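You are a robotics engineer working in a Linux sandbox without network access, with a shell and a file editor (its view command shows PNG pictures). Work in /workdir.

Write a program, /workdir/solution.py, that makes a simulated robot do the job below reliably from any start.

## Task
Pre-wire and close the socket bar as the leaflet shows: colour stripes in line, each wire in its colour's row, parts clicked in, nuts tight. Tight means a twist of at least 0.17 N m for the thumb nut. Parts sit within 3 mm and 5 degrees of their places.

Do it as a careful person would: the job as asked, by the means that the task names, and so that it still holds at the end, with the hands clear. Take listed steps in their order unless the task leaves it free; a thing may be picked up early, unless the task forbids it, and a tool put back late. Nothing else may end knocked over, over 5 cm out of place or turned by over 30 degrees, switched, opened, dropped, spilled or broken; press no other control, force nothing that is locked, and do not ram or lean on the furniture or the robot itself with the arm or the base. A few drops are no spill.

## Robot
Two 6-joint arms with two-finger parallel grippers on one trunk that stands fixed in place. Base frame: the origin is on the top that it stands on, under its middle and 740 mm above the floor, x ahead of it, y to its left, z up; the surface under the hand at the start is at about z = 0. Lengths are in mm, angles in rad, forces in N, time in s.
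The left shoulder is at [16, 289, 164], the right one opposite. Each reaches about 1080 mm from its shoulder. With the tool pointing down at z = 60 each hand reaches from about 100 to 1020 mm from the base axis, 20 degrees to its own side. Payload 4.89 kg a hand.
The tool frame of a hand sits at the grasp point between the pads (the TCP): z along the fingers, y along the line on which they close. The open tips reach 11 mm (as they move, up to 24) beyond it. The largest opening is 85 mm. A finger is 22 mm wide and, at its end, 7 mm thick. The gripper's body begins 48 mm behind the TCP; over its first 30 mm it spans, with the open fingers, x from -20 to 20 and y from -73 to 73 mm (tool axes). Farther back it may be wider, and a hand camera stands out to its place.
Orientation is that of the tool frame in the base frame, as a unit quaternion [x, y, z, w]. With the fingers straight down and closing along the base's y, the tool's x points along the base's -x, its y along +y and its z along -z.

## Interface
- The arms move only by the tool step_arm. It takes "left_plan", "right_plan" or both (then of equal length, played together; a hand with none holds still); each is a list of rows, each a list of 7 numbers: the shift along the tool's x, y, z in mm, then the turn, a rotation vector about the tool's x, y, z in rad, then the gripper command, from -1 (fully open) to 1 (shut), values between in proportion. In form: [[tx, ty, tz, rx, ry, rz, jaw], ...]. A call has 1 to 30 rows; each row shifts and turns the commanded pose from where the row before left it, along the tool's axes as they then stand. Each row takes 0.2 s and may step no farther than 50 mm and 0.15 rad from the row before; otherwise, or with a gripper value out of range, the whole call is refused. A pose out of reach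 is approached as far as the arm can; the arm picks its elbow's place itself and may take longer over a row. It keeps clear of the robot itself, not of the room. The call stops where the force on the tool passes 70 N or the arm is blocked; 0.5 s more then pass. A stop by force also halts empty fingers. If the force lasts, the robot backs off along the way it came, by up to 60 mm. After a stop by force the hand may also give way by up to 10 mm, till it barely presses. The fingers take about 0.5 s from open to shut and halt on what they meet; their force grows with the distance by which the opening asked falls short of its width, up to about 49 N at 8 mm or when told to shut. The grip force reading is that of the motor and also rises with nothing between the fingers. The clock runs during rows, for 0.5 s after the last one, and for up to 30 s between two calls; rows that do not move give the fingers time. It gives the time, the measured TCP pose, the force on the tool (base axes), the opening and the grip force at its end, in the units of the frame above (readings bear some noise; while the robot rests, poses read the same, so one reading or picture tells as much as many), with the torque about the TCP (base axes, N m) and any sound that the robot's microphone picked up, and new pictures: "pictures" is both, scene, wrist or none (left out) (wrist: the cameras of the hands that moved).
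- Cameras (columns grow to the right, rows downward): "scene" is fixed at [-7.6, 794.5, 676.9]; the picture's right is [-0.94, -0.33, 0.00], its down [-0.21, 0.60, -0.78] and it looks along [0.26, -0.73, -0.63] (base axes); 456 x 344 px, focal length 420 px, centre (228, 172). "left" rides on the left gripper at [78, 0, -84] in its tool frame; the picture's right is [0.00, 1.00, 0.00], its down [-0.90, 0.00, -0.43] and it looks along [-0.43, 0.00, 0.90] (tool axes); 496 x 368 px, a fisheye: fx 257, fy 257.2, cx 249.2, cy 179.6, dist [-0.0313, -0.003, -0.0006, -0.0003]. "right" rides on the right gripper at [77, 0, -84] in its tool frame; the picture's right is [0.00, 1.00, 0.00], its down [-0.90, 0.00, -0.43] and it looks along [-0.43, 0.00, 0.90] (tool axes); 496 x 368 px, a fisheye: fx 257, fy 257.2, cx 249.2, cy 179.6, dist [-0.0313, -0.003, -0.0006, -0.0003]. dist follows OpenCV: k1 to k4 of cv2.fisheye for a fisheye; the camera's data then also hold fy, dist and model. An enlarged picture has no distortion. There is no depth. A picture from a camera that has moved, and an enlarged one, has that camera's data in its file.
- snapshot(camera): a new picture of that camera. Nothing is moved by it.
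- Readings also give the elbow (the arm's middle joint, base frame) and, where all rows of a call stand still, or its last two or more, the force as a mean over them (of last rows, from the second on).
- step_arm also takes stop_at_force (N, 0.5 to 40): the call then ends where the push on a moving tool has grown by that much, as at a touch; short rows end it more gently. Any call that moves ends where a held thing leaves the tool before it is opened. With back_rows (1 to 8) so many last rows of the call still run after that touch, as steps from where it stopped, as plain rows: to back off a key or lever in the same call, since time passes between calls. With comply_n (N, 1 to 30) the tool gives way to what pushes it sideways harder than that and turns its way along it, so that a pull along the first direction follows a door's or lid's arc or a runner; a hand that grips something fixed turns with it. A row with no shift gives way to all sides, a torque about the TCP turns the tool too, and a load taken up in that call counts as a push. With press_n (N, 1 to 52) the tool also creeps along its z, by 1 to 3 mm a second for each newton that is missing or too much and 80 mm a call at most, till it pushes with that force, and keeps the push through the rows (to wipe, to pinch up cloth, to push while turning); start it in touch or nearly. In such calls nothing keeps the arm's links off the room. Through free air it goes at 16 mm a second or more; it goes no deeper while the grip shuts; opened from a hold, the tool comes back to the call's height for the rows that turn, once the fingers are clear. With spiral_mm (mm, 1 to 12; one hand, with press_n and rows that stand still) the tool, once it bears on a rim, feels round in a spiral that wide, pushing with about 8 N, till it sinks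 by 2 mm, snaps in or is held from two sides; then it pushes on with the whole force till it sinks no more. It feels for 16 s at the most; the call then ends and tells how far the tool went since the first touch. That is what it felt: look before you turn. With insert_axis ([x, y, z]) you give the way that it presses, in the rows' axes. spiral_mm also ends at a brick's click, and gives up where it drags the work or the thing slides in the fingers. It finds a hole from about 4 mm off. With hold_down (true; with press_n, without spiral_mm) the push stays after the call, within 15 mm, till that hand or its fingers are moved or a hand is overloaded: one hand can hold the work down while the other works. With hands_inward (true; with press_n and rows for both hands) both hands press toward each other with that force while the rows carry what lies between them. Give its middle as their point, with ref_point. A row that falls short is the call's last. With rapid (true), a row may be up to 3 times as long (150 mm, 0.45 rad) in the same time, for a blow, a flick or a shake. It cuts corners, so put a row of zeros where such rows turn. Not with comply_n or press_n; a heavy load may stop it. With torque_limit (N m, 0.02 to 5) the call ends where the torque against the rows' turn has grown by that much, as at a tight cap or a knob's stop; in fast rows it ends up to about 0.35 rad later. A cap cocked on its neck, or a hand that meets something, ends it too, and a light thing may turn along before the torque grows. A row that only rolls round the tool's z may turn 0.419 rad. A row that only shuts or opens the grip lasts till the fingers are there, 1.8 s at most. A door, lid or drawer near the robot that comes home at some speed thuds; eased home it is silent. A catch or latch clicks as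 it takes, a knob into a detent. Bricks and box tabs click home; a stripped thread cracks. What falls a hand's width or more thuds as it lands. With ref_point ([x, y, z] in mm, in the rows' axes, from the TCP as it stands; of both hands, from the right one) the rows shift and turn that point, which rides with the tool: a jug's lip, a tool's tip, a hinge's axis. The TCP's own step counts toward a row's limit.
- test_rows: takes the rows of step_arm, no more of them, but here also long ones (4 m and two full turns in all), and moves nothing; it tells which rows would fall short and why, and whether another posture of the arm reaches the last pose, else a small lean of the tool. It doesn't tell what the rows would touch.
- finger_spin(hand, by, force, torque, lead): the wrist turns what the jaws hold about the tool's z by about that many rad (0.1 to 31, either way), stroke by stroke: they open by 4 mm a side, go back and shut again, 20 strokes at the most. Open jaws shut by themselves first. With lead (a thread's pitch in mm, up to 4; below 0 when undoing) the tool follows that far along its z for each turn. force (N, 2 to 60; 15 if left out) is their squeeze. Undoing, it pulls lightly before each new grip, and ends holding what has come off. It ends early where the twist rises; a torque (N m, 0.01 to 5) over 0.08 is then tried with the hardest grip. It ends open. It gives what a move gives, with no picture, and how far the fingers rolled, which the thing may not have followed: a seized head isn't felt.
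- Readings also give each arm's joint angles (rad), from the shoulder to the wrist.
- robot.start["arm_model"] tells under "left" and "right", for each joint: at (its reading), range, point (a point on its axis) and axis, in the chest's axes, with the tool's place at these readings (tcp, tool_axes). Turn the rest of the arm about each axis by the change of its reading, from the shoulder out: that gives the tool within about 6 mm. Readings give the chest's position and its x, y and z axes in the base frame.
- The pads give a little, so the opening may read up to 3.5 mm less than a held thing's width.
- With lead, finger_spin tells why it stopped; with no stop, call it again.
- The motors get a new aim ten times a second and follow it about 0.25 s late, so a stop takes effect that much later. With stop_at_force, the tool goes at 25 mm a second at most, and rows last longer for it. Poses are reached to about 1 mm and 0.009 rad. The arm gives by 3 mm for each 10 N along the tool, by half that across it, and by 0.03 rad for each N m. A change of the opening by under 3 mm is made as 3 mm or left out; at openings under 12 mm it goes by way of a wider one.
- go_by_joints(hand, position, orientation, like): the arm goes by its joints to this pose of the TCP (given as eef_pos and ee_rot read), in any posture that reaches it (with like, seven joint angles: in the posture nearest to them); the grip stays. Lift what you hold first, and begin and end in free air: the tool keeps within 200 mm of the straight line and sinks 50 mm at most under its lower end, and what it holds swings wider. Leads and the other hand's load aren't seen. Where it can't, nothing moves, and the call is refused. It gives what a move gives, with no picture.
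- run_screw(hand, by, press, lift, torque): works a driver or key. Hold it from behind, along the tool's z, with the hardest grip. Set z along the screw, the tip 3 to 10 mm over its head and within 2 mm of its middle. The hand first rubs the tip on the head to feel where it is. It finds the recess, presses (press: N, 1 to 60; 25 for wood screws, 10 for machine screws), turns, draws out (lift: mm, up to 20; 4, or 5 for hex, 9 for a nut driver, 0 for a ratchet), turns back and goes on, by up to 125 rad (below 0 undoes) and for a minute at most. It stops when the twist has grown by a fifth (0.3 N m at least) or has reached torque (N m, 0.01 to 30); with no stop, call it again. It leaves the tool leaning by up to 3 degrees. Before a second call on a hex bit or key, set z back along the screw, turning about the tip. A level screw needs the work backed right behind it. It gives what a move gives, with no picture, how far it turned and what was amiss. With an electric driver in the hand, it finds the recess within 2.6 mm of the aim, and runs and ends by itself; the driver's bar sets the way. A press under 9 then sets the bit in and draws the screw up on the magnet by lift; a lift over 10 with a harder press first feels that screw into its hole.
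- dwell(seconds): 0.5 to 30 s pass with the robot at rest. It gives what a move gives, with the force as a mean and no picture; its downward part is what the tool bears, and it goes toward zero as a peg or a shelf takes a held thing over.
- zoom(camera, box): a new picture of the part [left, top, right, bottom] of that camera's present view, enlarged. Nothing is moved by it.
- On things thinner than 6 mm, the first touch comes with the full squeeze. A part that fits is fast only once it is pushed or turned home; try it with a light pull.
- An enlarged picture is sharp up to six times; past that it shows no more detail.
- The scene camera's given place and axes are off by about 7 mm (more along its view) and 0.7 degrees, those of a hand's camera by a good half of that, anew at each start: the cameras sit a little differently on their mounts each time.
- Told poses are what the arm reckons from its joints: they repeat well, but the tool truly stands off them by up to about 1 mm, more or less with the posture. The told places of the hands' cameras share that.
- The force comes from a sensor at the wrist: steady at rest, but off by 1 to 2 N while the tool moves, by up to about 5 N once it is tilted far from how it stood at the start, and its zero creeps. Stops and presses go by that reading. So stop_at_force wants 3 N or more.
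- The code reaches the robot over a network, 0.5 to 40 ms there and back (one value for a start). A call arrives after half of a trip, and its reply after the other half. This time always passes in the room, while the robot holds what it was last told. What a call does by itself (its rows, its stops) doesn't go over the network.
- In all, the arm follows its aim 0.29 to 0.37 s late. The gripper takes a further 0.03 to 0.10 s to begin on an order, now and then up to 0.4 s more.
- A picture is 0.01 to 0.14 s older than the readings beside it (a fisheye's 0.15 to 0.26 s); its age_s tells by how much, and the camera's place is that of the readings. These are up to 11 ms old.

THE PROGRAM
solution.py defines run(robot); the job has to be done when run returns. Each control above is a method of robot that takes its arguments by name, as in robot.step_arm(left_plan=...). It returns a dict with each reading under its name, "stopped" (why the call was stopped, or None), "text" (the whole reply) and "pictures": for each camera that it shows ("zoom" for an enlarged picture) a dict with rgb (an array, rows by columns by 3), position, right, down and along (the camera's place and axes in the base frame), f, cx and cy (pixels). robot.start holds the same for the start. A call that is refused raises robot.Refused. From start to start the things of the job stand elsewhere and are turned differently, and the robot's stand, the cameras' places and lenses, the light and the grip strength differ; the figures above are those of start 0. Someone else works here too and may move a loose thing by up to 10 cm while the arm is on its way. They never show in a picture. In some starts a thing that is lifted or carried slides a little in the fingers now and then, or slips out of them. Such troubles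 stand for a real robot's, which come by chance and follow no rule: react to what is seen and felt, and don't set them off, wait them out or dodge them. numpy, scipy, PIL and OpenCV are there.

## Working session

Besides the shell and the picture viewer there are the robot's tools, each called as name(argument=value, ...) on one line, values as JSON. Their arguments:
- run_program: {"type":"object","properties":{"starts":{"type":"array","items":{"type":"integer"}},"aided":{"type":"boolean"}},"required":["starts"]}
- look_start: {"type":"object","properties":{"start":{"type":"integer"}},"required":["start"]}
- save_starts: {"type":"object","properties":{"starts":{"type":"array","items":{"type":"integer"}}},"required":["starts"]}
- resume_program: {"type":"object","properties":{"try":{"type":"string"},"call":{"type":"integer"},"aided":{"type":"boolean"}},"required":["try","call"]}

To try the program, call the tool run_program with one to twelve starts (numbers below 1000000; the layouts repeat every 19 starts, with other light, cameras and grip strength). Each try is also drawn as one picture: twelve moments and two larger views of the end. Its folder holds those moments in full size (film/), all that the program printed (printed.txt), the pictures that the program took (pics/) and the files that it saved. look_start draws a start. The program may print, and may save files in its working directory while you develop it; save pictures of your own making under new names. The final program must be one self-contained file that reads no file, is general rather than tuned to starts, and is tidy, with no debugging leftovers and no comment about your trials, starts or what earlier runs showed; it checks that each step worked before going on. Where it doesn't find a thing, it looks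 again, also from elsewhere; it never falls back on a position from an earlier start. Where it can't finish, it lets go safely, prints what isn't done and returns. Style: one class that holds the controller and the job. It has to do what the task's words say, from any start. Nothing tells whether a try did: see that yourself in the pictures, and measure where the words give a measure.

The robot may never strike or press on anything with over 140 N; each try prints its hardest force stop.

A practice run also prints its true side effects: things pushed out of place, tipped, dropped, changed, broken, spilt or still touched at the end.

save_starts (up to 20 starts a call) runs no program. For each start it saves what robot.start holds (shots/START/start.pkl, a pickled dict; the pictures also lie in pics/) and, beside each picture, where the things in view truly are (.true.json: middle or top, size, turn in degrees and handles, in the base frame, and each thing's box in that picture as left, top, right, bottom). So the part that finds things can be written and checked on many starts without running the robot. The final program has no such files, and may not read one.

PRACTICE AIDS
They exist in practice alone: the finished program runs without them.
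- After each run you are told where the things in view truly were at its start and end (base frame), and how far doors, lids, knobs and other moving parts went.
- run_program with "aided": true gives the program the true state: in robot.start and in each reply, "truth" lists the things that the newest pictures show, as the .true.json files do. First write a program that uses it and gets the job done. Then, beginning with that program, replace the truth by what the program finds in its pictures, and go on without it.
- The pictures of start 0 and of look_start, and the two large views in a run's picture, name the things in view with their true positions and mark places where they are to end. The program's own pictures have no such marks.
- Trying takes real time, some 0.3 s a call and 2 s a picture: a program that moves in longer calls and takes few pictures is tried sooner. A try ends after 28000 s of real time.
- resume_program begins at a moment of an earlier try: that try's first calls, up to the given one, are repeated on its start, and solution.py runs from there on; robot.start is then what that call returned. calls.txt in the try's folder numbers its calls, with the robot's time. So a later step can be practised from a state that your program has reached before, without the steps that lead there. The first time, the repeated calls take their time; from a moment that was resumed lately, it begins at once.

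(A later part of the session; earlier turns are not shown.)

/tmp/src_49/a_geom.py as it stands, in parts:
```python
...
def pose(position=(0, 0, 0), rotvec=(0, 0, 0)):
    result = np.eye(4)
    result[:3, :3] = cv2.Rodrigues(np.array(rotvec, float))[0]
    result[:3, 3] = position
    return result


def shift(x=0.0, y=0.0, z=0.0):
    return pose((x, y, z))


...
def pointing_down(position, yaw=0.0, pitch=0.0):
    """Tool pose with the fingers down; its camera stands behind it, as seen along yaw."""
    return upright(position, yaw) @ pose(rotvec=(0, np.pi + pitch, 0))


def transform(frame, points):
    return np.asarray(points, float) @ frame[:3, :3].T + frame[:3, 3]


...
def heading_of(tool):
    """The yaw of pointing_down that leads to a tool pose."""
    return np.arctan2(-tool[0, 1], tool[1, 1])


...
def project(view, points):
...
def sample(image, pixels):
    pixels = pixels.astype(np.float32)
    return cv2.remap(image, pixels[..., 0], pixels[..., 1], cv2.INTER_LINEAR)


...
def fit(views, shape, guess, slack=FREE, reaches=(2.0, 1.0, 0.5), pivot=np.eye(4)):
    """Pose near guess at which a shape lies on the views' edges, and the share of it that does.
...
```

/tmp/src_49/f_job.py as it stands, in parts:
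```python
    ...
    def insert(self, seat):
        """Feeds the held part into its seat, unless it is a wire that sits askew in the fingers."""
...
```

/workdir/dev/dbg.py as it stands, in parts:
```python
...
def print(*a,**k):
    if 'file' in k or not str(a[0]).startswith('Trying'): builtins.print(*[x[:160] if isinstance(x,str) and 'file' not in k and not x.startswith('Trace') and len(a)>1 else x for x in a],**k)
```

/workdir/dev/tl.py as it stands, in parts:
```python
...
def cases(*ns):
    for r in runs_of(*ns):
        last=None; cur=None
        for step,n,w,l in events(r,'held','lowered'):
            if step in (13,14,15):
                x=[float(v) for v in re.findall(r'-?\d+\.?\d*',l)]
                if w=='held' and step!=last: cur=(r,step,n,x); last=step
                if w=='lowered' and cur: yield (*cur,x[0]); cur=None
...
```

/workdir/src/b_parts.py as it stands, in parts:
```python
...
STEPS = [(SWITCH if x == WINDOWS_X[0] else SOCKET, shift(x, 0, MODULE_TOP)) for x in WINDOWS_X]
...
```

View /workdir/dev/a.png

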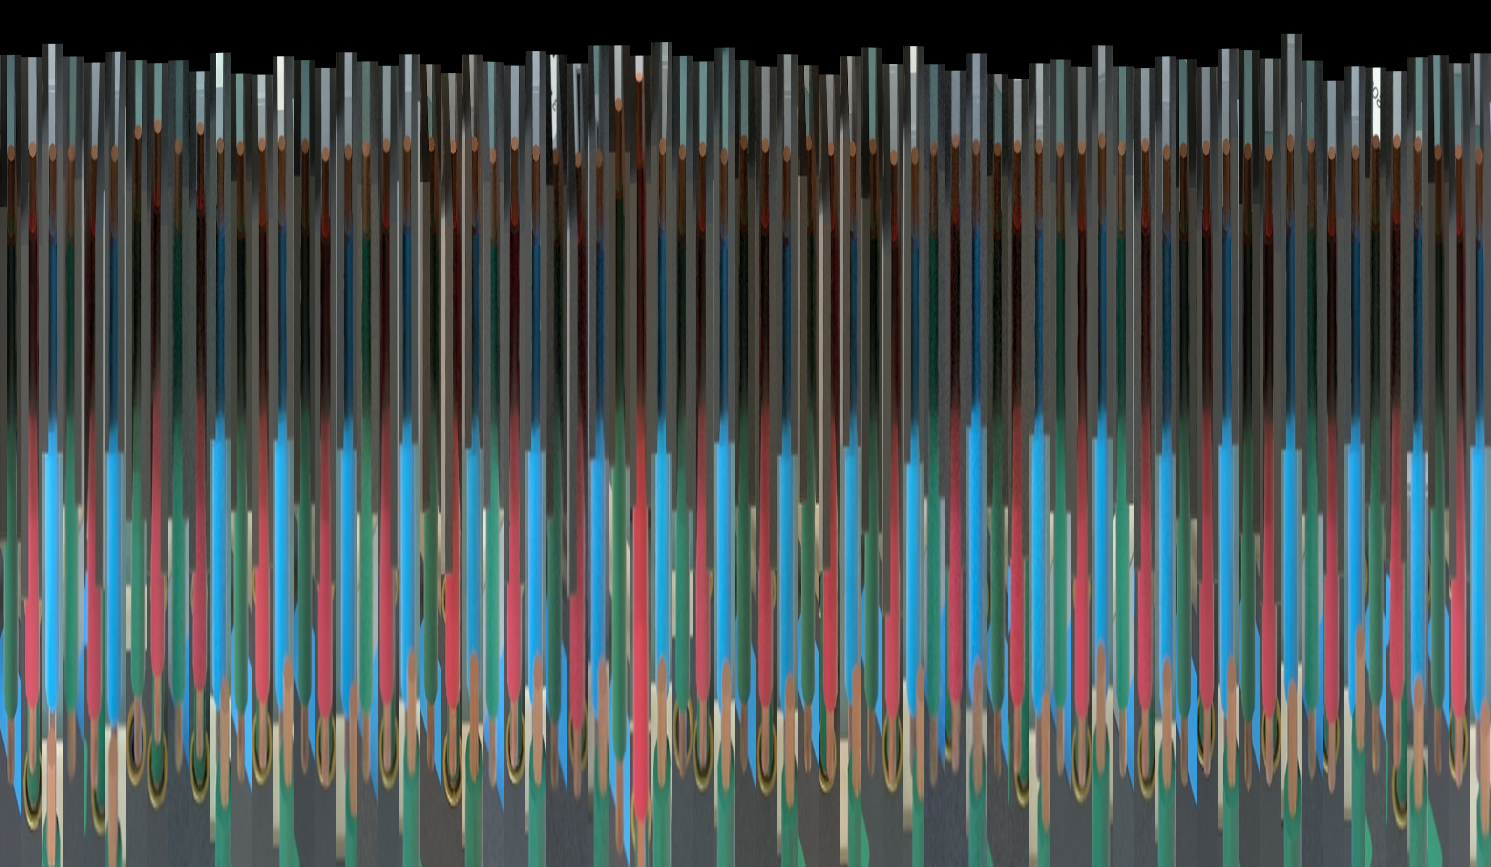

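```bash
cd /workdir && cat > dev/y.py <<'EOF'
import sys,time; sys.path.insert(0,'dev')
from tl import *
def tail_slide(view, place):
    slides = np.arange(-8, 14, 0.25)
    points = [[(0, y, z - slide) for z in (75.4, 74.6, 73.4, 72, 70) for y in (-0.4, 0, 0.4)] for slide in slides]
    red = np.log(sample(view["rgb"], project(view, transform(place, points)))[..., 0] + 12.0)
    s=red[:, :6].mean(1) - red[:, 6:].mean(1)
    return slides[np.argmax(s)],s.max()
for r,step,n,x,low in cases(44,46,49):
    v=L(r,n); k=STEPS[step][0]; R=v['tool']@pose(rotvec=(0,np.pi,0)); R[:3,3]=v['point']; guess=R@shift(z=-35)
    pads = pointing_down(transform(v["tool"], (0, 0, 18)), heading_of(v["tool"]))
    F,sh=fit([v],k.shape,guess,(0.4,.5,.3,.005,.015,.01),(1.8,1.,.6),inv(guess)@pads)
    d=(inv(v['tool'])@F)[:3,3]-(inv(v['tool'])@guess)[:3,3]
    print(r if step==13 else '','%.1f(%.1f)'%tail_slide(v,guess),f'x{d[0]:.1f} y{d[1]:.1f} L{low:.0f}',end=' |' if step<15 else '\n')
EOF
python3 dev/y.py; for f in runs/04[469]*/log.txt; do awk '/=====/{s=$2} s>=18&&/lowered/{printf "L%.1f ",$2} s>=18&&/released/{printf "R%.1f | ",$2}' $f; done; echo; for f in runs/04[469]*/log.txt; do awk '/=====/{s=$2} s<4&&/lowered/{printf "L%.1f ",$2} s<4&&/spiral \[/{printf "S "} ' $f; done; echo;  for f in runs/04[469]*/log.txt; do awk '/=====/{s=$2} s==16&&/lowered/{printf "L%.1f ",$2} s==16&&/released/{printf "R%.1f | ",$2}' $f; done
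```

```text
44.2 1.5(1.0) x0.5 y-0.0 L-0 | 1.0(1.1) x0.1 y0.0 L-1 | 1.5(0.7) x0.1 y-0.1 L8
44.4 1.2(0.5) x0.1 y-0.7 L1 | 1.2(1.1) x1.0 y-0.2 L0 | 1.5(0.7) x1.0 y-0.2 L-0
44.6 -1.0(1.2) x-0.9 y0.2 L10 | -1.8(1.2) x-2.0 y-0.2 L11 |44.9 0.5(0.8) x-0.3 y-0.4 L7 | -2.0(1.5) x-1.1 y-0.1 L2 | 9.5(0.8) x-0.0 y-0.3 L0
44.10 0.8(1.0) x0.2 y-0.4 L0 | 0.0(1.0) x-0.1 y-0.1 L1 | 9.0(0.7) x-0.0 y-0.6 L1
44.12 0.5(1.0) x-0.4 y-0.1 L2 | 1.5(1.3) x0.7 y0.0 L7 | 0.8(0.8) x0.4 y0.0 L0
44.14 11.0(0.9) x0.1 y-0.5 L1 | 0.0(0.9) x-0.2 y-1.2 L1 | 9.5(0.6) x-0.2 y-0.8 L6
44.16 0.5(1.1) x-0.4 y-0.0 L8 | 0.5(1.0) x0.3 y0.4 L8 | 0.5(0.5) x-0.2 y0.2 L1
44.17 11.2(0.9) x0.3 y-0.4 L1 | -0.2(1.1) x-0.2 y0.1 L9 | 10.0(0.7) x0.0 y-0.1 L9
44.18 1.8(0.8) x0.4 y-0.9 L-0 | 2.2(1.3) x1.5 y-0.1 L6 | 11.0(0.7) x0.3 y-0.3 L1
46.1 -5.0(1.1) x0.1 y-0.3 L8 | -8.0(1.4) x-0.0 y-0.4 L0 | 0.8(0.7) x0.3 y0.1 L8
46.6 1.5(0.7) x0.1 y-0.1 L8 | 1.0(1.1) x-0.3 y-0.3 L9 | 10.5(0.7) x0.3 y-0.3 L1
46.7 0.0(1.0) x-0.5 y-0.5 L9 | 0.0(1.2) x0.1 y-0.5 L1 | 1.2(0.8) x0.5 y-0.4 L1
46.16 0.2(1.1) x-0.4 y-0.2 L8 | 0.8(1.1) x0.6 y0.2 L8 | 9.2(0.5) x-0.4 y0.1 L2
49.200 0.5(0.9) x-0.2 y-0.2 L1 | 1.8(1.2) x0.8 y-0.1 L-0 | 0.0(0.7) x0.2 y-0.2 L1
49.201 0.8(0.8) x0.4 y-0.6 L7 | -0.2(1.0) x-0.1 y-0.1 L1 | 9.8(0.8) x0.5 y-0.1 L-2
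49.202 1.0(1.0) x-0.1 y-0.1 L7 | 0.0(1.1) x0.1 y-0.7 L8 | 0.0(0.8) x0.3 y-0.5 L5
49.203 1.0(0.8) x-0.2 y-0.2 L1 | 0.8(1.0) x1.0 y0.1 L-0 | 8.8(0.7) x0.3 y-0.4 L1
49.204 0.5(0.7) x0.1 y-0.3 L1 | 0.5(1.0) x0.4 y-0.0 L0 | 10.0(0.7) x0.6 y-0.1 L-0
49.205 0.5(0.5) x0.4 y-0.8 L1 | 0.2(1.1) x0.2 y-0.4 L1 | 9.2(0.7) x0.1 y-0.7 L1
49.206 0.8(0.9) x0.6 y-0.4 L-0 | 1.0(1.0) x0.7 y-0.5 L0 | 0.0(0.9) x-0.3 y-0.3 L1
49.207 9.2(0.8) x-0.1 y-0.1 L2 | 0.8(0.9) x1.2 y-0.6 L-1 | 0.8(0.8) x0.0 y-0.1 L8
49.208 -1.5(1.6) x-0.4 y-0.1 L1 | -0.5(1.1) x-0.2 y-0.0 L9 | -0.2(0.8) x0.2 y-0.2 L4
49.209 1.2(0.9) x-0.2 y-0.2 L1 | 10.5(0.9) x0.9 y-0.3 L-0 | 11.2(0.8) x0.5 y-0.7 L0
L5.8 R5.8 | L6.7 R6.7 | L7.1 R7.2 | L6.7 R6.8 | L6.6 R6.6 | L6.7 R6.7 | L6.7 R6.7 | L7.1 R7.1 | L12.3 R6.8 | L12.1 R6.6 | L11.8 R5.6 | L6.4 R6.4 | L7.1 R7.1 | L12.4 R7.9 | L6.2 R6.2 | L6.2 R6.2 | L12.4 R7.6 | L13.7 R7.9 | L6.9 R6.9 | L8.0 R8.0 | L13.7 R7.2 | L7.2 R7.2 | L6.5 R6.5 | L6.4 R6.4 | L7.0 R7.0 | L12.7 R7.2 | L6.4 R6.4 | L12.6 R6.6 | L7.1 R7.2 | L7.2 R7.2 | L7.2 R7.2 | L7.7 R7.8 | L12.1 R6.7 | L6.7 R6.8 | L7.4 R7.4 | L6.8 R6.8 | L7.1 R7.2 | L7.1 R7.1 | L6.5 R6.5 | L7.0 R7.0 | L6.5 R6.6 | L7.1 R7.1 | L8.0 R7.9 | L14.0 L18.3 L11.7 L13.4 L15.4 L14.9 L14.5 L8.2 L14.8 L15.5 L15.7 L9.3 L7.6 R7.6 | 
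L5.3 L8.0 L7.5 L5.2 L7.8 L4.7 L7.3 L7.2 L6.6 L6.3 L6.7 L6.6 L5.4 L4.2 L4.2 L4.1 L7.3 L4.4 L4.6 L4.8 L5.2 L4.5 L7.0 L7.3 L5.7 L4.5 L4.9 L4.8 L7.2 L13.8 S L5.8 L3.8 L4.9 L5.4 L7.0 L4.3 L5.6 L4.6 L4.5 L4.5 L7.5 L5.3 L5.0 L6.9 L5.2 L4.6 L5.8 L4.3 L6.0 L8.0 L7.0 L4.8 L7.2 L4.7 L8.6 L7.4 L8.4 L4.2 L4.3 L4.7 L5.0 L6.4 L4.2 L7.3 L5.8 L4.8 L4.9 L7.9 L4.4 L7.0 L5.0 L4.3 L4.9 L8.0 L5.0 L5.1 L8.6 L3.8 L4.6 L5.3 L6.8 L5.2 L7.4 L4.2 L7.4 L4.6 L6.0 L7.3 L5.2 L3.9 L4.8 L7.2 L7.7 L7.9 L7.7 L4.6 L5.5 L7.4 L8.8 L7.6 L5.3 L4.5 L7.0 L5.0 L4.9 L4.8 L4.8 L3.8 
L12.2 R0.2 | L0.3 R0.9 | L0.3 R1.2 | L13.1 L14.6 R2.3 | L0.1 R0.2 | L12.0 R-0.7 | L0.2 R0.2 | L-0.1 R1.0 | L0.1 R0.6 | L0.7 R0.8 | L0.4 R0.5 | L-0.1 R0.0 | L0.3 R0.4 | L0.0 R0.5 | L0.3 R0.2 | L0.5 R0.5 | L-0.1 R-0.2 | L3.5 R1.5 | L0.2 R0.3 | L0.0 R0.2 | L0.3 R0.4 | L0.1 R0.1 | 
```

```bash
cd /workdir && ls && wc -l src/*.py && cat mk && cat src/b_parts.py
```

```text
dev
mk
old
pics
runs
shots
solution.py
src
start0
  401 src/a_geom.py
  509 src/b_parts.py
  250 src/c_ctrl.py
  267 src/d_look.py
   79 src/e_plan.py
  285 src/f_job.py
 1791 total
#!/bin/bash
# mk full [LIMIT] | mk res RUN CALL [LIMIT] | mk tN
cd /workdir
case $1 in
 full) mkr="Dbg(Spy(robot))"; lim=${2:-99};;
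 res) mkr="Dbg.restore(robot,'$2',$3)"; lim=${4:-99};;
 *) cat src/[a-y]_*.py dev/dbg.py dev/$1.py > solution.py; python3 -c "import ast;ast.parse(open('solution.py').read())"; exit;;
esac
cat src/[a-y]_*.py dev/dbg.py > solution.py
cat >> solution.py <<EOR
def run(robot):
  j=$mkr; del STEPS[$lim:]
  try: j.run()
  except Exception: j.say(traceback.format_exc()); print(traceback.format_exc()[-600:])
EOR
python3 -c "import ast;ast.parse(open('solution.py').read())" && echo built


# ---------------------------------------------------------------- the parts

@dataclass(eq=False)
class Grip:
    """A tool pose in a part's frame, and the part's width between the pads.

    A grip that isn't firm won't do for the seat; a shallow one wants the tips right on the floor.
    """
    tool: np.ndarray
    width: float
    cost: float
    firm: bool = True
    shallow: bool = False

    def rolled(self, roll):
        """The tool pose with the closing line tipped by roll; the squeeze sets a block square again."""
        pads = shift(z=tip_reach(self.width) - 6)
        return self.tool @ pads @ pose(rotvec=(roll, 0, 0)) @ inv(pads)


@dataclass(eq=False)
class Kind:
    """A sort of part.

    It has so many equal turns about z and may be laid on the faces that rests turn down. The points
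    of hull span what has its shade. Its pose is uncertain by slack and is told by the ball focus. On
    the way to its seat it is sighted at the height hover, may touch from entry on, and has to go
    without force as far as home; then it is pushed with the forces of pushes till it clicks.
    """
    name: str
    shade: str
    extent: np.ndarray
    hull: np.ndarray
    shape: Shape
    grips: list
    focus: tuple
    surround: float
    hover: float
    entry: float
    home: float
    pushes: tuple = (20, 30, 42)
    turns: int = 1
    slack: tuple = FREE
    rests: tuple = ((0, 0, 0),)

    @property
    def is_wire(self):
        return self.shade in ROWS

    def equal_poses(self, place):
        return [place @ upright((0, 0, 0), 2 * np.pi * i / self.turns) for i in range(self.turns)]

    def resting(self, place, yaw, rest):
        """Pose of the part as it lies with its middle over a point of the floor."""
        turned = pose(rotvec=rest)
        points = transform(turned, corners([self.extent]))
        return upright(place, yaw) @ shift(*-points.mean(0)[:2], -points[:, 2].min()) @ turned


@dataclass(eq=False)
class Part:
    """A part, with the close views that have measured it where it lies and the grips tried on it."""
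    kind: Kind
    pose: np.ndarray
    views: tuple = ()
    tried: tuple = ()

    @property
    def racked(self):
        return self.kind.is_wire and tilt_of(self.pose) < 0.2 and self.pose[2, 3] < PLATE_TOP - 5

    @property
    def middle(self):
        return transform(self.pose, self.kind.extent.mean(0))


def grips(centre, width, yaws, depths, offsets=(0,), cost=0.0, firm=True):
    """Grips from all sides round a closing line through centre; the tips pass it by a depth."""
    leans = np.r_[-0.13, 0.13, np.radians(np.arange(-180, 180, 15))]
    return [Grip(pointing_down(centre, yaw, lean) @ shift(offset, 0, depth - tip_reach(width)), width,
                 cost + depths.index(depth) + 0.1 * abs(offset), firm)
            for yaw, lean, depth, offset in product(yaws, leans, depths, offsets)]


def shallow_grips(height, width, yaws, leans):
    """Grips on a lying wire: only the pads' end or, with the fingers leaning, a corner passes its axis."""
    options = []
    for yaw, side, lean in product(yaws, (1, -1), np.radians(leans)):
        tool = pointing_down((0, 0, 0), yaw, side * (np.pi / 2 - lean))
        corner = transform(tool, (11 * side * np.sign(lean), 0, tip_reach(width)))
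        place = transform(upright((0, 0, height), yaw), (-0.4 * side, 0, 0))
        options.append(Grip(shift(*(place - corner)) @ tool, width, 4 + 2 * (lean != 0), shallow=True))
    return options


def ring(radius, heights, count=12):
    return np.vstack([circle(0, 0, z, radius, count)[:, :3] for z in heights])


def link_outline():
    straight, bend = HOLE_X - BEND_RADIUS, LINK_HEIGHT - BEND_RADIUS
    parts = [line((-straight, 0, LINK_HEIGHT), (straight, 0, LINK_HEIGHT), WIRE_RADIUS, 0.7)]
    angle = np.linspace(0.1, np.pi / 2 - 0.1, 8)
    sin, cos, zero = np.sin(angle), np.cos(angle), np.zeros(8)
    for s in (1, -1):
        parts += [line((s * HOLE_X, 0, CORE_LENGTH + 1.5), (s * HOLE_X, 0, bend), WIRE_RADIUS),
                  circle(s * HOLE_X, 0, CORE_LENGTH, WIRE_RADIUS, 20)]
        parts += [np.c_[s * (straight + BEND_RADIUS * sin), zero, bend + BEND_RADIUS * cos,
                        s * cos, zero, -sin, zero + r] for r in (WIRE_RADIUS, -WIRE_RADIUS)]
    return np.vstack(parts)


def link_kind(colour):
    outline = link_outline()
    legs = np.array([box((x - 1.1, x + 1.1), 1.1, (CORE_LENGTH, 16)) for x in (HOLE_X, -HOLE_X)])
    options = (grips((0, 0, 20), 27.3, ACROSS, (7, 3.7), (0, 4, -4)) +
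               grips((0, 0, 24), 3.3, ALONG, (7.7,), (3.5, -3.5), cost=3) +
               shallow_grips(22.5, 27.3, ACROSS, (38, 45, 52)) + shallow_grips(18, 27.3, ACROSS, (0,)))
    return Kind(f"{colour} link", colour, box(13.65, WIRE_RADIUS, (0, 30.35)), outline[outline[:, 6] > 0][::2, :3],
                Shape(outline, legs, colour), options, ((0, 0, 18), 24), surround=32, hover=35, entry=14, home=4,
                pushes=(20, 27), turns=2, slack=(3, 3, 0.5, 0.1, 0.005, 0.03),
                rests=((np.pi / 2, 0, 0), (-np.pi / 2, 0, 0)))


def tail_kind(colour):
    outline = np.vstack([line((0, 0, CORE_LENGTH + 1.5), (0, 0, 64), WIRE_RADIUS),
                         circle(0, 0, CORE_LENGTH, WIRE_RADIUS, 30)])
    shape = Shape(outline, np.array([box(1.1, 1.1, (CORE_LENGTH, 16))]), colour)
    options = (grips((0, 0, 60), 3.3, np.arange(8) * np.pi / 4, (15,), (0, 5, -5)) +
               grips((0, 0, 60), 3.3, ACROSS, (6,), (0, 7.5, -7.5), cost=8) +
               shallow_grips(58, 3.3, ALONG, (38, 45, 52)) + shallow_grips(40, 3.3, ALONG, (0,)))
    hull = np.outer(np.r_[10, 10, 10:66:4, 66, 66], (0, 0, 1))
    return Kind(f"{colour} tail", colour, box(WIRE_RADIUS, WIRE_RADIUS, (0, 75)), hull, shape, options,
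                ((0, 0, 35), 32), surround=32, hover=35, entry=14, home=4, pushes=(20, 27), turns=8,
                slack=(3, 3, 0.5, 0.1, 0.1, 0), rests=((0, np.pi / 2, 0),))


def module_kind(name, shade):
    outline = np.vstack([rectangle(0, y, 0, 15, 7) for y in ROWS.values()] +
                        [circle(x, y, 0, 3.05) for y in ROWS.values() for x in (HOLE_X, -HOLE_X)])
    options = grips((0, 0, -9), 45, ALONG + ACROSS, (2.5, 0))
    for yaw in ALONG + ACROSS:
        options += grips((16 * np.cos(yaw), 16 * np.sin(yaw), -9), 45, (yaw, yaw + np.pi), (2.5,), cost=4, firm=False)
    sides = tuple(np.pi / 2 * np.array([(0, 0, 0), (1, 0, 0), (-1, 0, 0), (0, 1, 0), (0, -1, 0)]))
    shape = Shape(outline, np.array([box(22, 22, (-26, -0.5))]))
    return Kind(name, shade, box(22.5, 22.5, (-26, 0)), corners([box(22, 22, (-25.5, -0.5))]), shape,
                options, ((0, 0, 0), 34), surround=65, hover=45, entry=14, home=10.7, rests=sides)


def cover_kind():
    outline = np.vstack([rectangle(TAILS_X, 0, -0.7, 13.6, 43.5), rectangle(LABEL_X, 0, 0, 70, 30, gap=2),
                         rectangle(0, 0, -1, 272, 58, corner=6, gap=2.5)] +
                        [circle(x, 0, 0, 4.3, 24) for x in STUDS_X])
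    options = (grips((22, 0, -15), 58, (np.pi,), (9,)) + grips((22, 0, -15), 58, (0,), (9,), cost=6) +
               grips((0, 0, -15), 58, ALONG, (9,), (60, -60), firm=False))
    return Kind("back cover", "white", box(136, 29, (-41, 0)), corners([box(134, 27, (-40, -1))]), Shape(outline),
                options, ((70, 0, 0), 80), surround=130, hover=95, entry=90, home=2.5, pushes=())


def bush_kind():
    outline = np.vstack([rounded(-1.3, 19, 49.6, 4.4), rounded(-9, 19, 49.6, 4.4), rounded(-1.3, 5.9, 35.5, 2.95)])
    shape = Shape(outline, np.array([box(9.4, 22.5, (-8.8, -1.5)), box(7.3, 24.7, (-8.8, -1.5))]))
    options = grips((0, 0, -5), 19, ACROSS, (3.5, 0)) + grips((0, 0, -5), 50, ALONG, (3.5, 0), cost=2)
    hull = corners([box(9.3, 21, (-9, -1.3)), box(5.5, 24.6, (-9, -1.3)), box(6, 20, (-12.7, -0.3))])
    return Kind("cable bush", "black", box(9.5, 25.1, (-13, 0)), hull, shape, options, ((0, 0, -4), 36),
                surround=34, hover=52, entry=45, home=4, pushes=(), turns=2, slack=(20, 20, 2, 0.1, 0.1, 0.5),
                rests=((0, 0, 0), (0, np.pi / 2, 0), (0, -np.pi / 2, 0)))


def nut_kind():
    outline = np.vstack([circle(0, 0, -0.5, 12.2, 60), circle(0, 0, -11, 12.2, 60), circle(0, 0, -0.3, 3.25, 30),
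                         line((0, 0, -10), (0, 0, -1), 12.2), line((0, 0, -14.5), (0, 0, -11.5), 4.8, 0.5),
                         circle(0, 0, -15, 4.8, 24)])
    body = np.array([box(11.8 * np.cos(a), 11.8 * np.sin(a), (-10.8, -0.7)) for a in np.linspace(0.2, 1.37, 5)] +
                    [box(3.2, 3.2, (-14.8, -11))])
    options = grips((0, 0, -5.5), 24.8, np.arange(8) * np.pi / 4, (6, 2))
    return Kind("thumb nut", "black", box(12.4, 12.4, (-15, 0)), ring(12, (-10.8, -0.3)), Shape(outline, body),
                options, ((0, 0, -6), 24), surround=22, hover=42, entry=16, home=8, pushes=(), turns=8,
                slack=(5, 5, 2, 0.1, 0.1, 0), rests=((0, 0, 0), (0, np.pi / 2, 0)))


ALONG, ACROSS = (0.0, np.pi), (np.pi / 2, -np.pi / 2)
ROLLS = (0, 0.12, -0.12, 0.24, -0.24)
MODULES = SWITCH, SOCKET = module_kind("switch module", "black"), module_kind("socket module", "white")
LINKS = {colour: link_kind(colour) for colour in ROWS}
TAILS = {colour: tail_kind(colour) for colour in ROWS}
COVER, BUSH, NUT = cover_kind(), bush_kind(), nut_kind()

PATCHES = Shape(np.vstack([rectangle(PATCH_X, y, 0, 14, 9) for y in ROWS.values()]))
PLATE = Shape(np.vstack([PATCHES.outline, rectangle(0, 0, 0, 271.4, 57.2, 4, 3),
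                         rectangle(0, 0, 0, 191.2, 46.2, 3, 3)]))
TAIL_ENDS = Shape(np.vstack([part for y in ROWS.values() for part in (
    line((TAILS_X, y, 47), (TAILS_X, y, 69), WIRE_RADIUS), line((TAILS_X, y, 73), (TAILS_X, y, 79), CORE_RADIUS))]))
STUDS = Shape(np.vstack([part for x in STUDS_X for part in (
    line((x, 0, 43), (x, 0, STUD_HEIGHT - 2), 3.0, 0.5), circle(x, 0, STUD_HEIGHT, 2.0, 24))]))

# The work board and what stands behind it, in the bar's frame.
TABLE = box(900, 900, (-100, -PLATE_TOP))
MAT = box(380, (-195, 105), (-PLATE_TOP, MAT_TOP))
JIG = box(150, 41.5, (MAT_TOP, -3))
RACK = box((-365, -176), (-42, 83), (MAT_TOP, RACK_TOP))
FRAME = box(136, 29, (MAT_TOP, 0))
LEAFLET = (pose((20, LEAFLET_Y, -PLATE_TOP), (0.464, 0, 0)), box(240, (-80, 0), (0, 296)))
FIXTURES = [(np.eye(4), each) for each in (TABLE, MAT, JIG, RACK, FRAME)] + [LEAFLET]
FIXTURES += [(shift(x), box(3, 3, (0, STUD_HEIGHT))) for x in STUDS_X]

# The leaflet's steps. The first link of each colour stands next to a tail in the rack and can only
# be gripped flat, which takes free rows beside its seat. No other link has more than one neighbour.
LINK_ORDER = (("green", 48), ("red", 0), ("blue", -48), ("green", 0), ("green", -48),
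              ("red", 48), ("red", -48), ("blue", 48), ("blue", 0))
STEPS = [(SWITCH if x == WINDOWS_X[0] else SOCKET, shift(x, 0, MODULE_TOP)) for x in WINDOWS_X]
STEPS += [(LINKS[colour], shift(x, ROWS[colour], MODULE_TOP - HOLE_DEPTH)) for colour, x in LINK_ORDER]
STEPS += [(TAILS[colour], shift(TAILS_X, y, MODULE_TOP - HOLE_DEPTH)) for colour, y in ROWS.items()]
STEPS += [(COVER, shift(z=COVER_TOP)), (BUSH, shift(TAILS_X, 0, BUSH_TOP))]
STEPS += [(NUT, shift(x, 0, NUT_TOP)) for x in STUDS_X]


class Obstacles:
    """Boxes, each with its pose, that the gripper has to keep clear of."""

    def __init__(self, solids):
        self.inverses = np.array([inv(frame) for frame, _ in solids])
        self.boxes = np.array([each for _, each in solids])
        self.points = np.vstack([transform(frame, edge_points(each)) for frame, each in solids])

    def gap(self, tool, boxes):
        points = transform(tool, corners(boxes))
        points = points @ self.inverses[:, :3, :3].transpose(0, 2, 1) + self.inverses[:, None, :3, 3]
        near = self.points[norm(self.points - tool[:3, 3], axis=1) < 170]
        return min(least_gap(self.boxes, points), least_gap(boxes, transform(inv(tool), near)))


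# ---------------------------------------------------------------- telling parts in a picture

def floor_at(bar, point):
    """The point of the table, mat, jig or rack that lies under a point."""
    x, y, _ = transform(inv(bar), point)
    tops = [each[1, 2] for each in (MAT, JIG, RACK) if np.all((each[0, :2] < (x, y)) & ((x, y) < each[1, :2]))]
    return transform(bar, (x, y, max(tops, default=-PLATE_TOP)))


def tones(image):
    """Brightness, greenness and warmth, each against that of the mat."""
    values = np.log(cv2.blur(image, (3, 3)) + 8) @ np.array([[1, 1, 1], [-1.5, 3, -1.5], [3, 0, -3]]).T / 3
    mat = values[(values[..., 1] > 0.1) & (values[..., 2] < -0.1)]
    return np.moveaxis(values - (np.median(mat, 0) if len(mat) > 200 else (4.6, 0.17, -0.33)), -1, 0)


def spots(view, plane, radius, masks, smallest, largest):
    """Middle, direction and area of the whole patches on a plane that masks picks by their tones."""
    cell = max(0.4, pixel_size(view, plane[:3, 3]))
    image, grid = rectify(view, plane, (radius, radius), cell)
    disc = cv2.getStructuringElement(cv2.MORPH_ELLIPSE, (int(7 / cell) | 1,) * 2)
    unseen = np.pad(image[1:-1, 1:-1, 0] == 0, 1, constant_values=True).astype(np.uint8)
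    for mask in masks(*tones(image)):
        mask = cv2.morphologyEx(binary_fill_holes(mask & ~unseen).astype(np.uint8), cv2.MORPH_OPEN, disc)
        for cells in blobs(mask | cv2.dilate(unseen, disc), grid, smallest, largest):
            points = transform(plane, cells)
            x, y = np.linalg.eigh(np.cov(points[:, :2].T))[1][:, 1]
            yield points.mean(0), np.arctan2(y, x), len(cells) * cell ** 2


def find_stripes(view, plane, radius, cell):
    """Poses on a plane of every red, green and blue triple of stripes or patches."""
    image, grid = rectify(view, plane, (radius, radius), cell)
    reds, blues = ([cells.mean(0) for cells in blobs(colour_strength(image, c) > 0.9, grid, 30, 260)]
                   for c in ("red", "blue"))
    found = []
    for red, blue in product(reds, blues):
        middle, across = (red + blue) / 2, red - blue
        between = sample(view["rgb"], project(view, transform(plane, [[middle]])))
        if 22 < norm(across) < 38 and colour_strength(between, "green").item() > 0.5:
            found.append(plane @ upright(middle, np.arctan2(-across[0], across[1])))
    return found


def find_plate(view, point, radius):
    """Pose of the frame's plate, whose patches are sought around a point, or None."""
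    fits = [fit([view], PLATE, patches @ shift(-PATCH_X), LEVEL, (4.0, 2.0, 1.0))
            for patches in find_stripes(view, shift(*point), radius, 0.8)]
    return max([(None, 0.55), *fits], key=lambda result: result[1])[0]


def refine(views, kind, guess, reach=3.0, level=False):
    """Pose and share of a part that lies near guess; it is set level if it is nearly so."""
    finest = max(0.6, pixel_size(views[0], guess[:3, 3]))
    reaches, focus = np.geomspace(reach, finest, 4), shift(*kind.focus[0])
    if tilt_of(guess) > 0.2:
        return fit(views, kind.shape, guess, (2, 2, 2, 0.1, 0.1, 0.1 * (kind.turns < 8)), reaches, focus)
    if kind.is_wire:
        return fit(views, kind.shape, guess, kind.slack, reaches)
    if not level:
        guess, share = fit(views, kind.shape, guess, kind.slack, reaches, focus)
        if tilt_of(guess) > 0.08:
            return guess, share
    guess = upright((guess @ focus)[:3, 3], yaw_of(guess)) @ inv(focus)
    return fit(views, kind.shape, guess, (*kind.slack[:3], 0, 0, kind.slack[5]), reaches[0 if level else 2:], focus)


def beside(guess, radius):
    """A pose, and six more in a ring around it."""
    return [guess] + [shift(radius * np.cos(a), radius * np.sin(a)) @ guess for a in np.arange(6) * np.pi / 3]


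def leaning(guess, angle):
    """A pose, and six more that lean away from it."""
    return [guess] + [guess @ pose(rotvec=angle * each) for each in circle(0, 0, 0, 1, 6)[:, 3:6]]


def best_fit(attempt, guesses, enough=0.82):
    """The best pose and share that attempt gives for the guesses, of which the first is the likeliest."""
    best = attempt(guesses[0])
    bound = best[1] + 0.08
    for guess in guesses[1:]:
        if best[1] < enough:
            result = attempt(guess)
            if result[1] > max(bound, best[1]):
                best = result
    return best


def find_modules(view, ground, radius):
    for guess in find_stripes(view, ground @ shift(z=24), radius, 0.7):
        body = transform(guess, [[(x, y, 0) for x in (-19, 0, 19) for y in (-7.5, 7.5)]])
        bright = tones(view["rgb"].astype(np.float32))[0].astype(np.float32)
        yield Part(SWITCH if np.median(sample(bright, project(view, body))) < 0.2 else SOCKET, guess)


def find_cover(view, ground, radius):
    """The cover is told by its white label on a grey body, and its direction by the dark slot."""
    def white(bright, _, warm):
        return [(bright > level) & (warm < 0.45) for level in (0.5, 0.6, 0.7)]

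    def tone(guess, xs):
        points = transform(guess, [[(x, y, 0) for x in xs for y in (-13, -8, 8, 13)]])
        return np.median(sample(toned, project(view, points)), 1)[0]

    toned = np.dstack(tones(view["rgb"].astype(np.float32))).astype(np.float32)
    for middle, yaw, _ in spots(view, ground @ shift(z=COVER_TOP), radius, white, 1500, 2700):
        for guess in (upright(middle, yaw + turn) @ shift(-LABEL_X) for turn in ALONG):
            near, far, slot = tone(guess, (35, 60, 105)), tone(guess, (-70, -90)), tone(guess, (TAILS_X,))
            grey = min(near[0], far[0]) > 0.2 and max(near[1], far[1]) < -0.06 and np.abs(near - far).max() < 0.3
            if grey and slot[0] < near[0] - 0.4 and in_sight(view, transform(guess, [(TAILS_X + 10, 0, 0)])).all():
                found, share = fit([view], COVER.shape, guess, LEVEL, (4.0, 2.0, 1.0), shift(LABEL_X))
                if share > 0.5:
                    yield Part(COVER, found)


def find_black_parts(view, ground, radius):
    def black(bright, green, warm):
        return [(bright < -0.1) & (green < -0.075) & (warm < 0.55)]

    for middle, yaw, area in spots(view, ground @ shift(z=9), radius, black, 180, 1700):
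        kind = NUT if area < 800 else BUSH
        yield Part(kind, kind.resting(middle - (0, 0, 9), yaw + np.pi / 2, kind.rests[0]))


def wire_tint(view, colour):
    """How much each pixel stands out from its surroundings in a wire's colour."""
    cell = pixel_size(view, view["point"])
    tint = np.clip(colour_strength(cv2.GaussianBlur(view["rgb"], (0, 0), max(0.8, 0.45 / cell)), colour), 0, 2)
    return np.minimum(cv2.morphologyEx(tint, cv2.MORPH_TOPHAT, np.ones((int(9 / cell) | 1,) * 2, np.uint8)), 1.2)


def find_standing_wires(views, bar):
    """The wires that stand in the rack."""
    xs, ys = (np.arange(*span) for span in RACK.T[:2])
    feet = np.stack(np.meshgrid(xs, ys, [RACK_TOP - CORE_LENGTH]), -1)[:, :, 0]
    link = [(x, 0, LINK_HEIGHT) for x in (-7, -2, 2, 7)] + [(x, 0, z) for x in (-HOLE_X, HOLE_X) for z in (14, 21)]
    tail = [(0, 0, z) for z in range(13, 65, 7)]
    leans = list(product(np.linspace(-0.07, 0.07, 5), np.linspace(-0.07, 0.07, 5), [0]))
    found = []
    for colour in ROWS:
        tints = [wire_tint(view, colour) for view in views]
        for kind, spine, turns, count in ((LINKS[colour], link, leans[2::5], 3), (TAILS[colour], tail, leans, 1)):
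            scores = np.array([np.min([
                np.mean([sample(tint, project(view, transform(bar, feet + point)))
                         for point in transform(pose(rotvec=lean), spine)], 0)
                for view, tint in zip(views, tints)], 0) for lean in turns])
            for _ in range(count):
                for part in found:
                    scores[:, norm(transform(bar, feet) - part.pose[:3, 3], axis=2) < 28] = 0
                lean, row, column = np.unravel_index(scores.argmax(), scores.shape)
                if scores.max() > 0.42:
                    guess = bar @ pose(feet[row, column], turns[lean])
                    found.append(Part(kind, refine(views, kind, guess, 2.0)[0]))
    return found


def find_lean(views, kind, place):
    """Pose of a wire whose tips are at a place, from which it may lean."""
    leans = np.array(list(product(np.linspace(-0.15, 0.15, 61), np.linspace(-0.15, 0.15, 61), [0])))
    points, scores = transform(place, kind.hull + kind.hull[:, 2:] * leans[:, None]), 0
    for view in views:
        tints = sample(wire_tint(view, kind.shade), project(view, points))
        scores += tints[:, in_sight(view, transform(place, kind.hull))].sum(1)
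    x, y, _ = leans[scores >= 0.8 * scores.max()].mean(0)
    return place @ pose(rotvec=(-y, x, 0))


# ---------------------------------------------------------------- parts that may lie in any way

def shade_masks(view, shade):
    """The pixels that surely have a part's shade, and those that may have it in poor light."""
    if shade in ROWS:
        return [wire_tint(view, shade) > level for level in (0.7, 0.5)]
    bright, green, warm = tones(view["rgb"].astype(np.float32))
    grey = (green < -0.075) & (warm < 0.55)
    if shade == "black":
        masks = grey & (bright < -0.05), grey & (bright < 0.2) | (bright < -0.7)
    else:
        masks = grey & (bright > 0.55) & (warm < 0.41), grey & (bright > -0.4)
    return [binary_fill_holes(mask) for mask in masks]


def find_strays(view, kind, alike, others):
    """The pixels of each patch that may be a part, the nearest to the view's aim first.

    What the solids alike cover is left out. A patch is given with and without what the others cover.
    """
    fingers = [(tool, each) for tool, boxes in view["solids"][:1] for each in boxes]
    free = shade_masks(view, kind.shade)[0] & ~covered_by(view, alike + fingers)
    cell, pixels = pixel_size(view, view["point"]), np.dstack(np.indices(free.shape)[::-1])
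    disc = cv2.getStructuringElement(cv2.MORPH_ELLIPSE, (int(7 / cell) | 1,) * 2)
    face, found = np.prod(np.sort(np.ptp(kind.extent, axis=0))[1:]) / cell ** 2, []
    for handicap, mask in ((0, free & ~covered_by(view, others)), (10, free)):
        mask = cv2.morphologyEx(mask.astype(np.uint8), cv2.MORPH_CLOSE if kind.is_wire else cv2.MORPH_OPEN, disc)
        found += [(cell * norm(patch.mean(0) - project(view, view["point"])) + handicap, patch)
                  for patch in blobs(mask, pixels, (0.06 if kind.is_wire else 0.2) * face, 2.5 * face)]
    return [patch for _, patch in sorted(found, key=lambda each: each[0])]


def misfit_of(views, kind, alike=(), others=()):
    """A function that tells for stacks of hull points how far they lie off a part's shade in the
    views, and how far the nearest stray patch juts out beyond them. The shade counts for less where
    a solid alike accounts for it, and its lack where another one may hide the part."""
    def away(mask):
        return cv2.distanceTransform((~mask).astype(np.uint8), cv2.DIST_L2, 5)

    directions, fields = circle(0, 0, 0, 1)[:, :2].T, []
    for view in views:
        mask, cell = shade_masks(view, kind.shade)[1], pixel_size(view, view["point"])
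        field = np.minimum(cell * away(mask & ~covered_by(view, alike)), cell * away(mask) + 0.8)
        field = np.minimum(field, np.where(covered_by(view, others), 2.5, 99)).astype(np.float32)
        spans = [(patch @ directions).max(0) for patch in find_strays(view, kind, list(alike), others)]
        fields.append((view, cell, np.log1p(field) - np.float32(np.log(100)), spans[0] if spans else -np.inf))

    def misfit(points):
        off = jutting = 0
        for view, cell, field, span in fields:
            pixels = project(view, points)
            off += sample(field, pixels).mean(-1) + np.log(100)
            beyond = cell * (span - (pixels @ directions).max(-2)) - (2 if kind.is_wire else 0.7)
            jutting += np.log1p(np.maximum(beyond, 0)).mean(-1)
        return np.array([off, jutting]) / len(views)

    return misfit


def find_module_tops(views, kind, point):
    """Rough poses of the modules near a point whose stripes two views show at the same place."""
    pairs = []
    for ground in (shift(*point) @ shift(z=z) for z in range(-30, 12, 4)):
        seen = [[part.pose for part in find_modules(view, ground, 45) if part.kind is kind] for view in views]
        pairs += [(distance(a, b), a) for first, second in combinations(seen, 2) for a, b in product(first, second)]
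    return [top for apart, top in sorted(pairs, key=lambda pair: pair[0]) if apart < 5]


def search_pose(misfit, kind, centre):
    """The pose of a part near centre with the least misfit, climbed to from many turns."""
    random, middle = np.random.default_rng(0), kind.hull.mean(0)
    turns = Rotation.random(400, random_state=0).as_matrix()
    places, costs = np.tile(centre, (400, 1)), np.full(400, np.inf)
    for count, spread in enumerate(np.geomspace(10, 0.15, 240)):
        scale = spread * random.random((400, 1))
        spin = scale * random.normal(size=(400, 3)) / norm(kind.hull - middle, axis=1).max()
        new_turns = Rotation.from_rotvec(spin).as_matrix() @ turns
        new_places = places + scale * random.normal(size=(400, 3))
        new_costs = misfit((kind.hull - middle) @ new_turns.transpose(0, 2, 1) + new_places[:, None]).sum(0)
        better = new_costs < costs
        turns[better], places[better], costs[better] = new_turns[better], new_places[better], new_costs[better]
        if count % 40 == 39:
            kept = np.tile(costs.argsort()[:100], 4)
            turns, places, costs = turns[kept], places[kept], costs[kept]
    found = shift(*places[0])
    found[:3, :3] = turns[0]
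    return found @ shift(*-middle), costs[0]


def settle_pose(views, kind, rough):
    """Pose and share of a part whose hull lies at rough; its marks tell which way round it is."""
    middle = shift(*kind.hull.mean(0))
    turns = [(0, 0, 0)] if kind in LINKS.values() else [(0, 0, 0), (np.pi, 0, 0)]
    turns += [(0, np.pi, 0), (0, 0, np.pi)] if kind is COVER else []
    guesses = [rough @ middle @ pose(rotvec=turn) @ inv(middle) for turn in turns]
    if kind.turns == 8:
        guesses = [guess @ upright((0, 0, 0), np.arctan2(guess[2, 1], guess[2, 0])) for guess in guesses]
    if kind in MODULES:
        marked = [face for guess, view in product(guesses, views) if transform(inv(guess), view["pose"][:3, 3])[2] > 40
                  for face in find_stripes(view, guess, 30, 0.5)]
        if not marked:
            return min(guesses, key=lambda guess: max(transform(inv(guess), view["pose"][:3, 3])[2]
                                                      for view in views)), 0.0
        guesses = marked[:1]
    if kind in TAILS.values():
        guesses = [max(guesses, key=lambda guess: guess[2, 2])]
    return max((refine(views, kind, guess) for guess in guesses), key=lambda result: result[1])
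```

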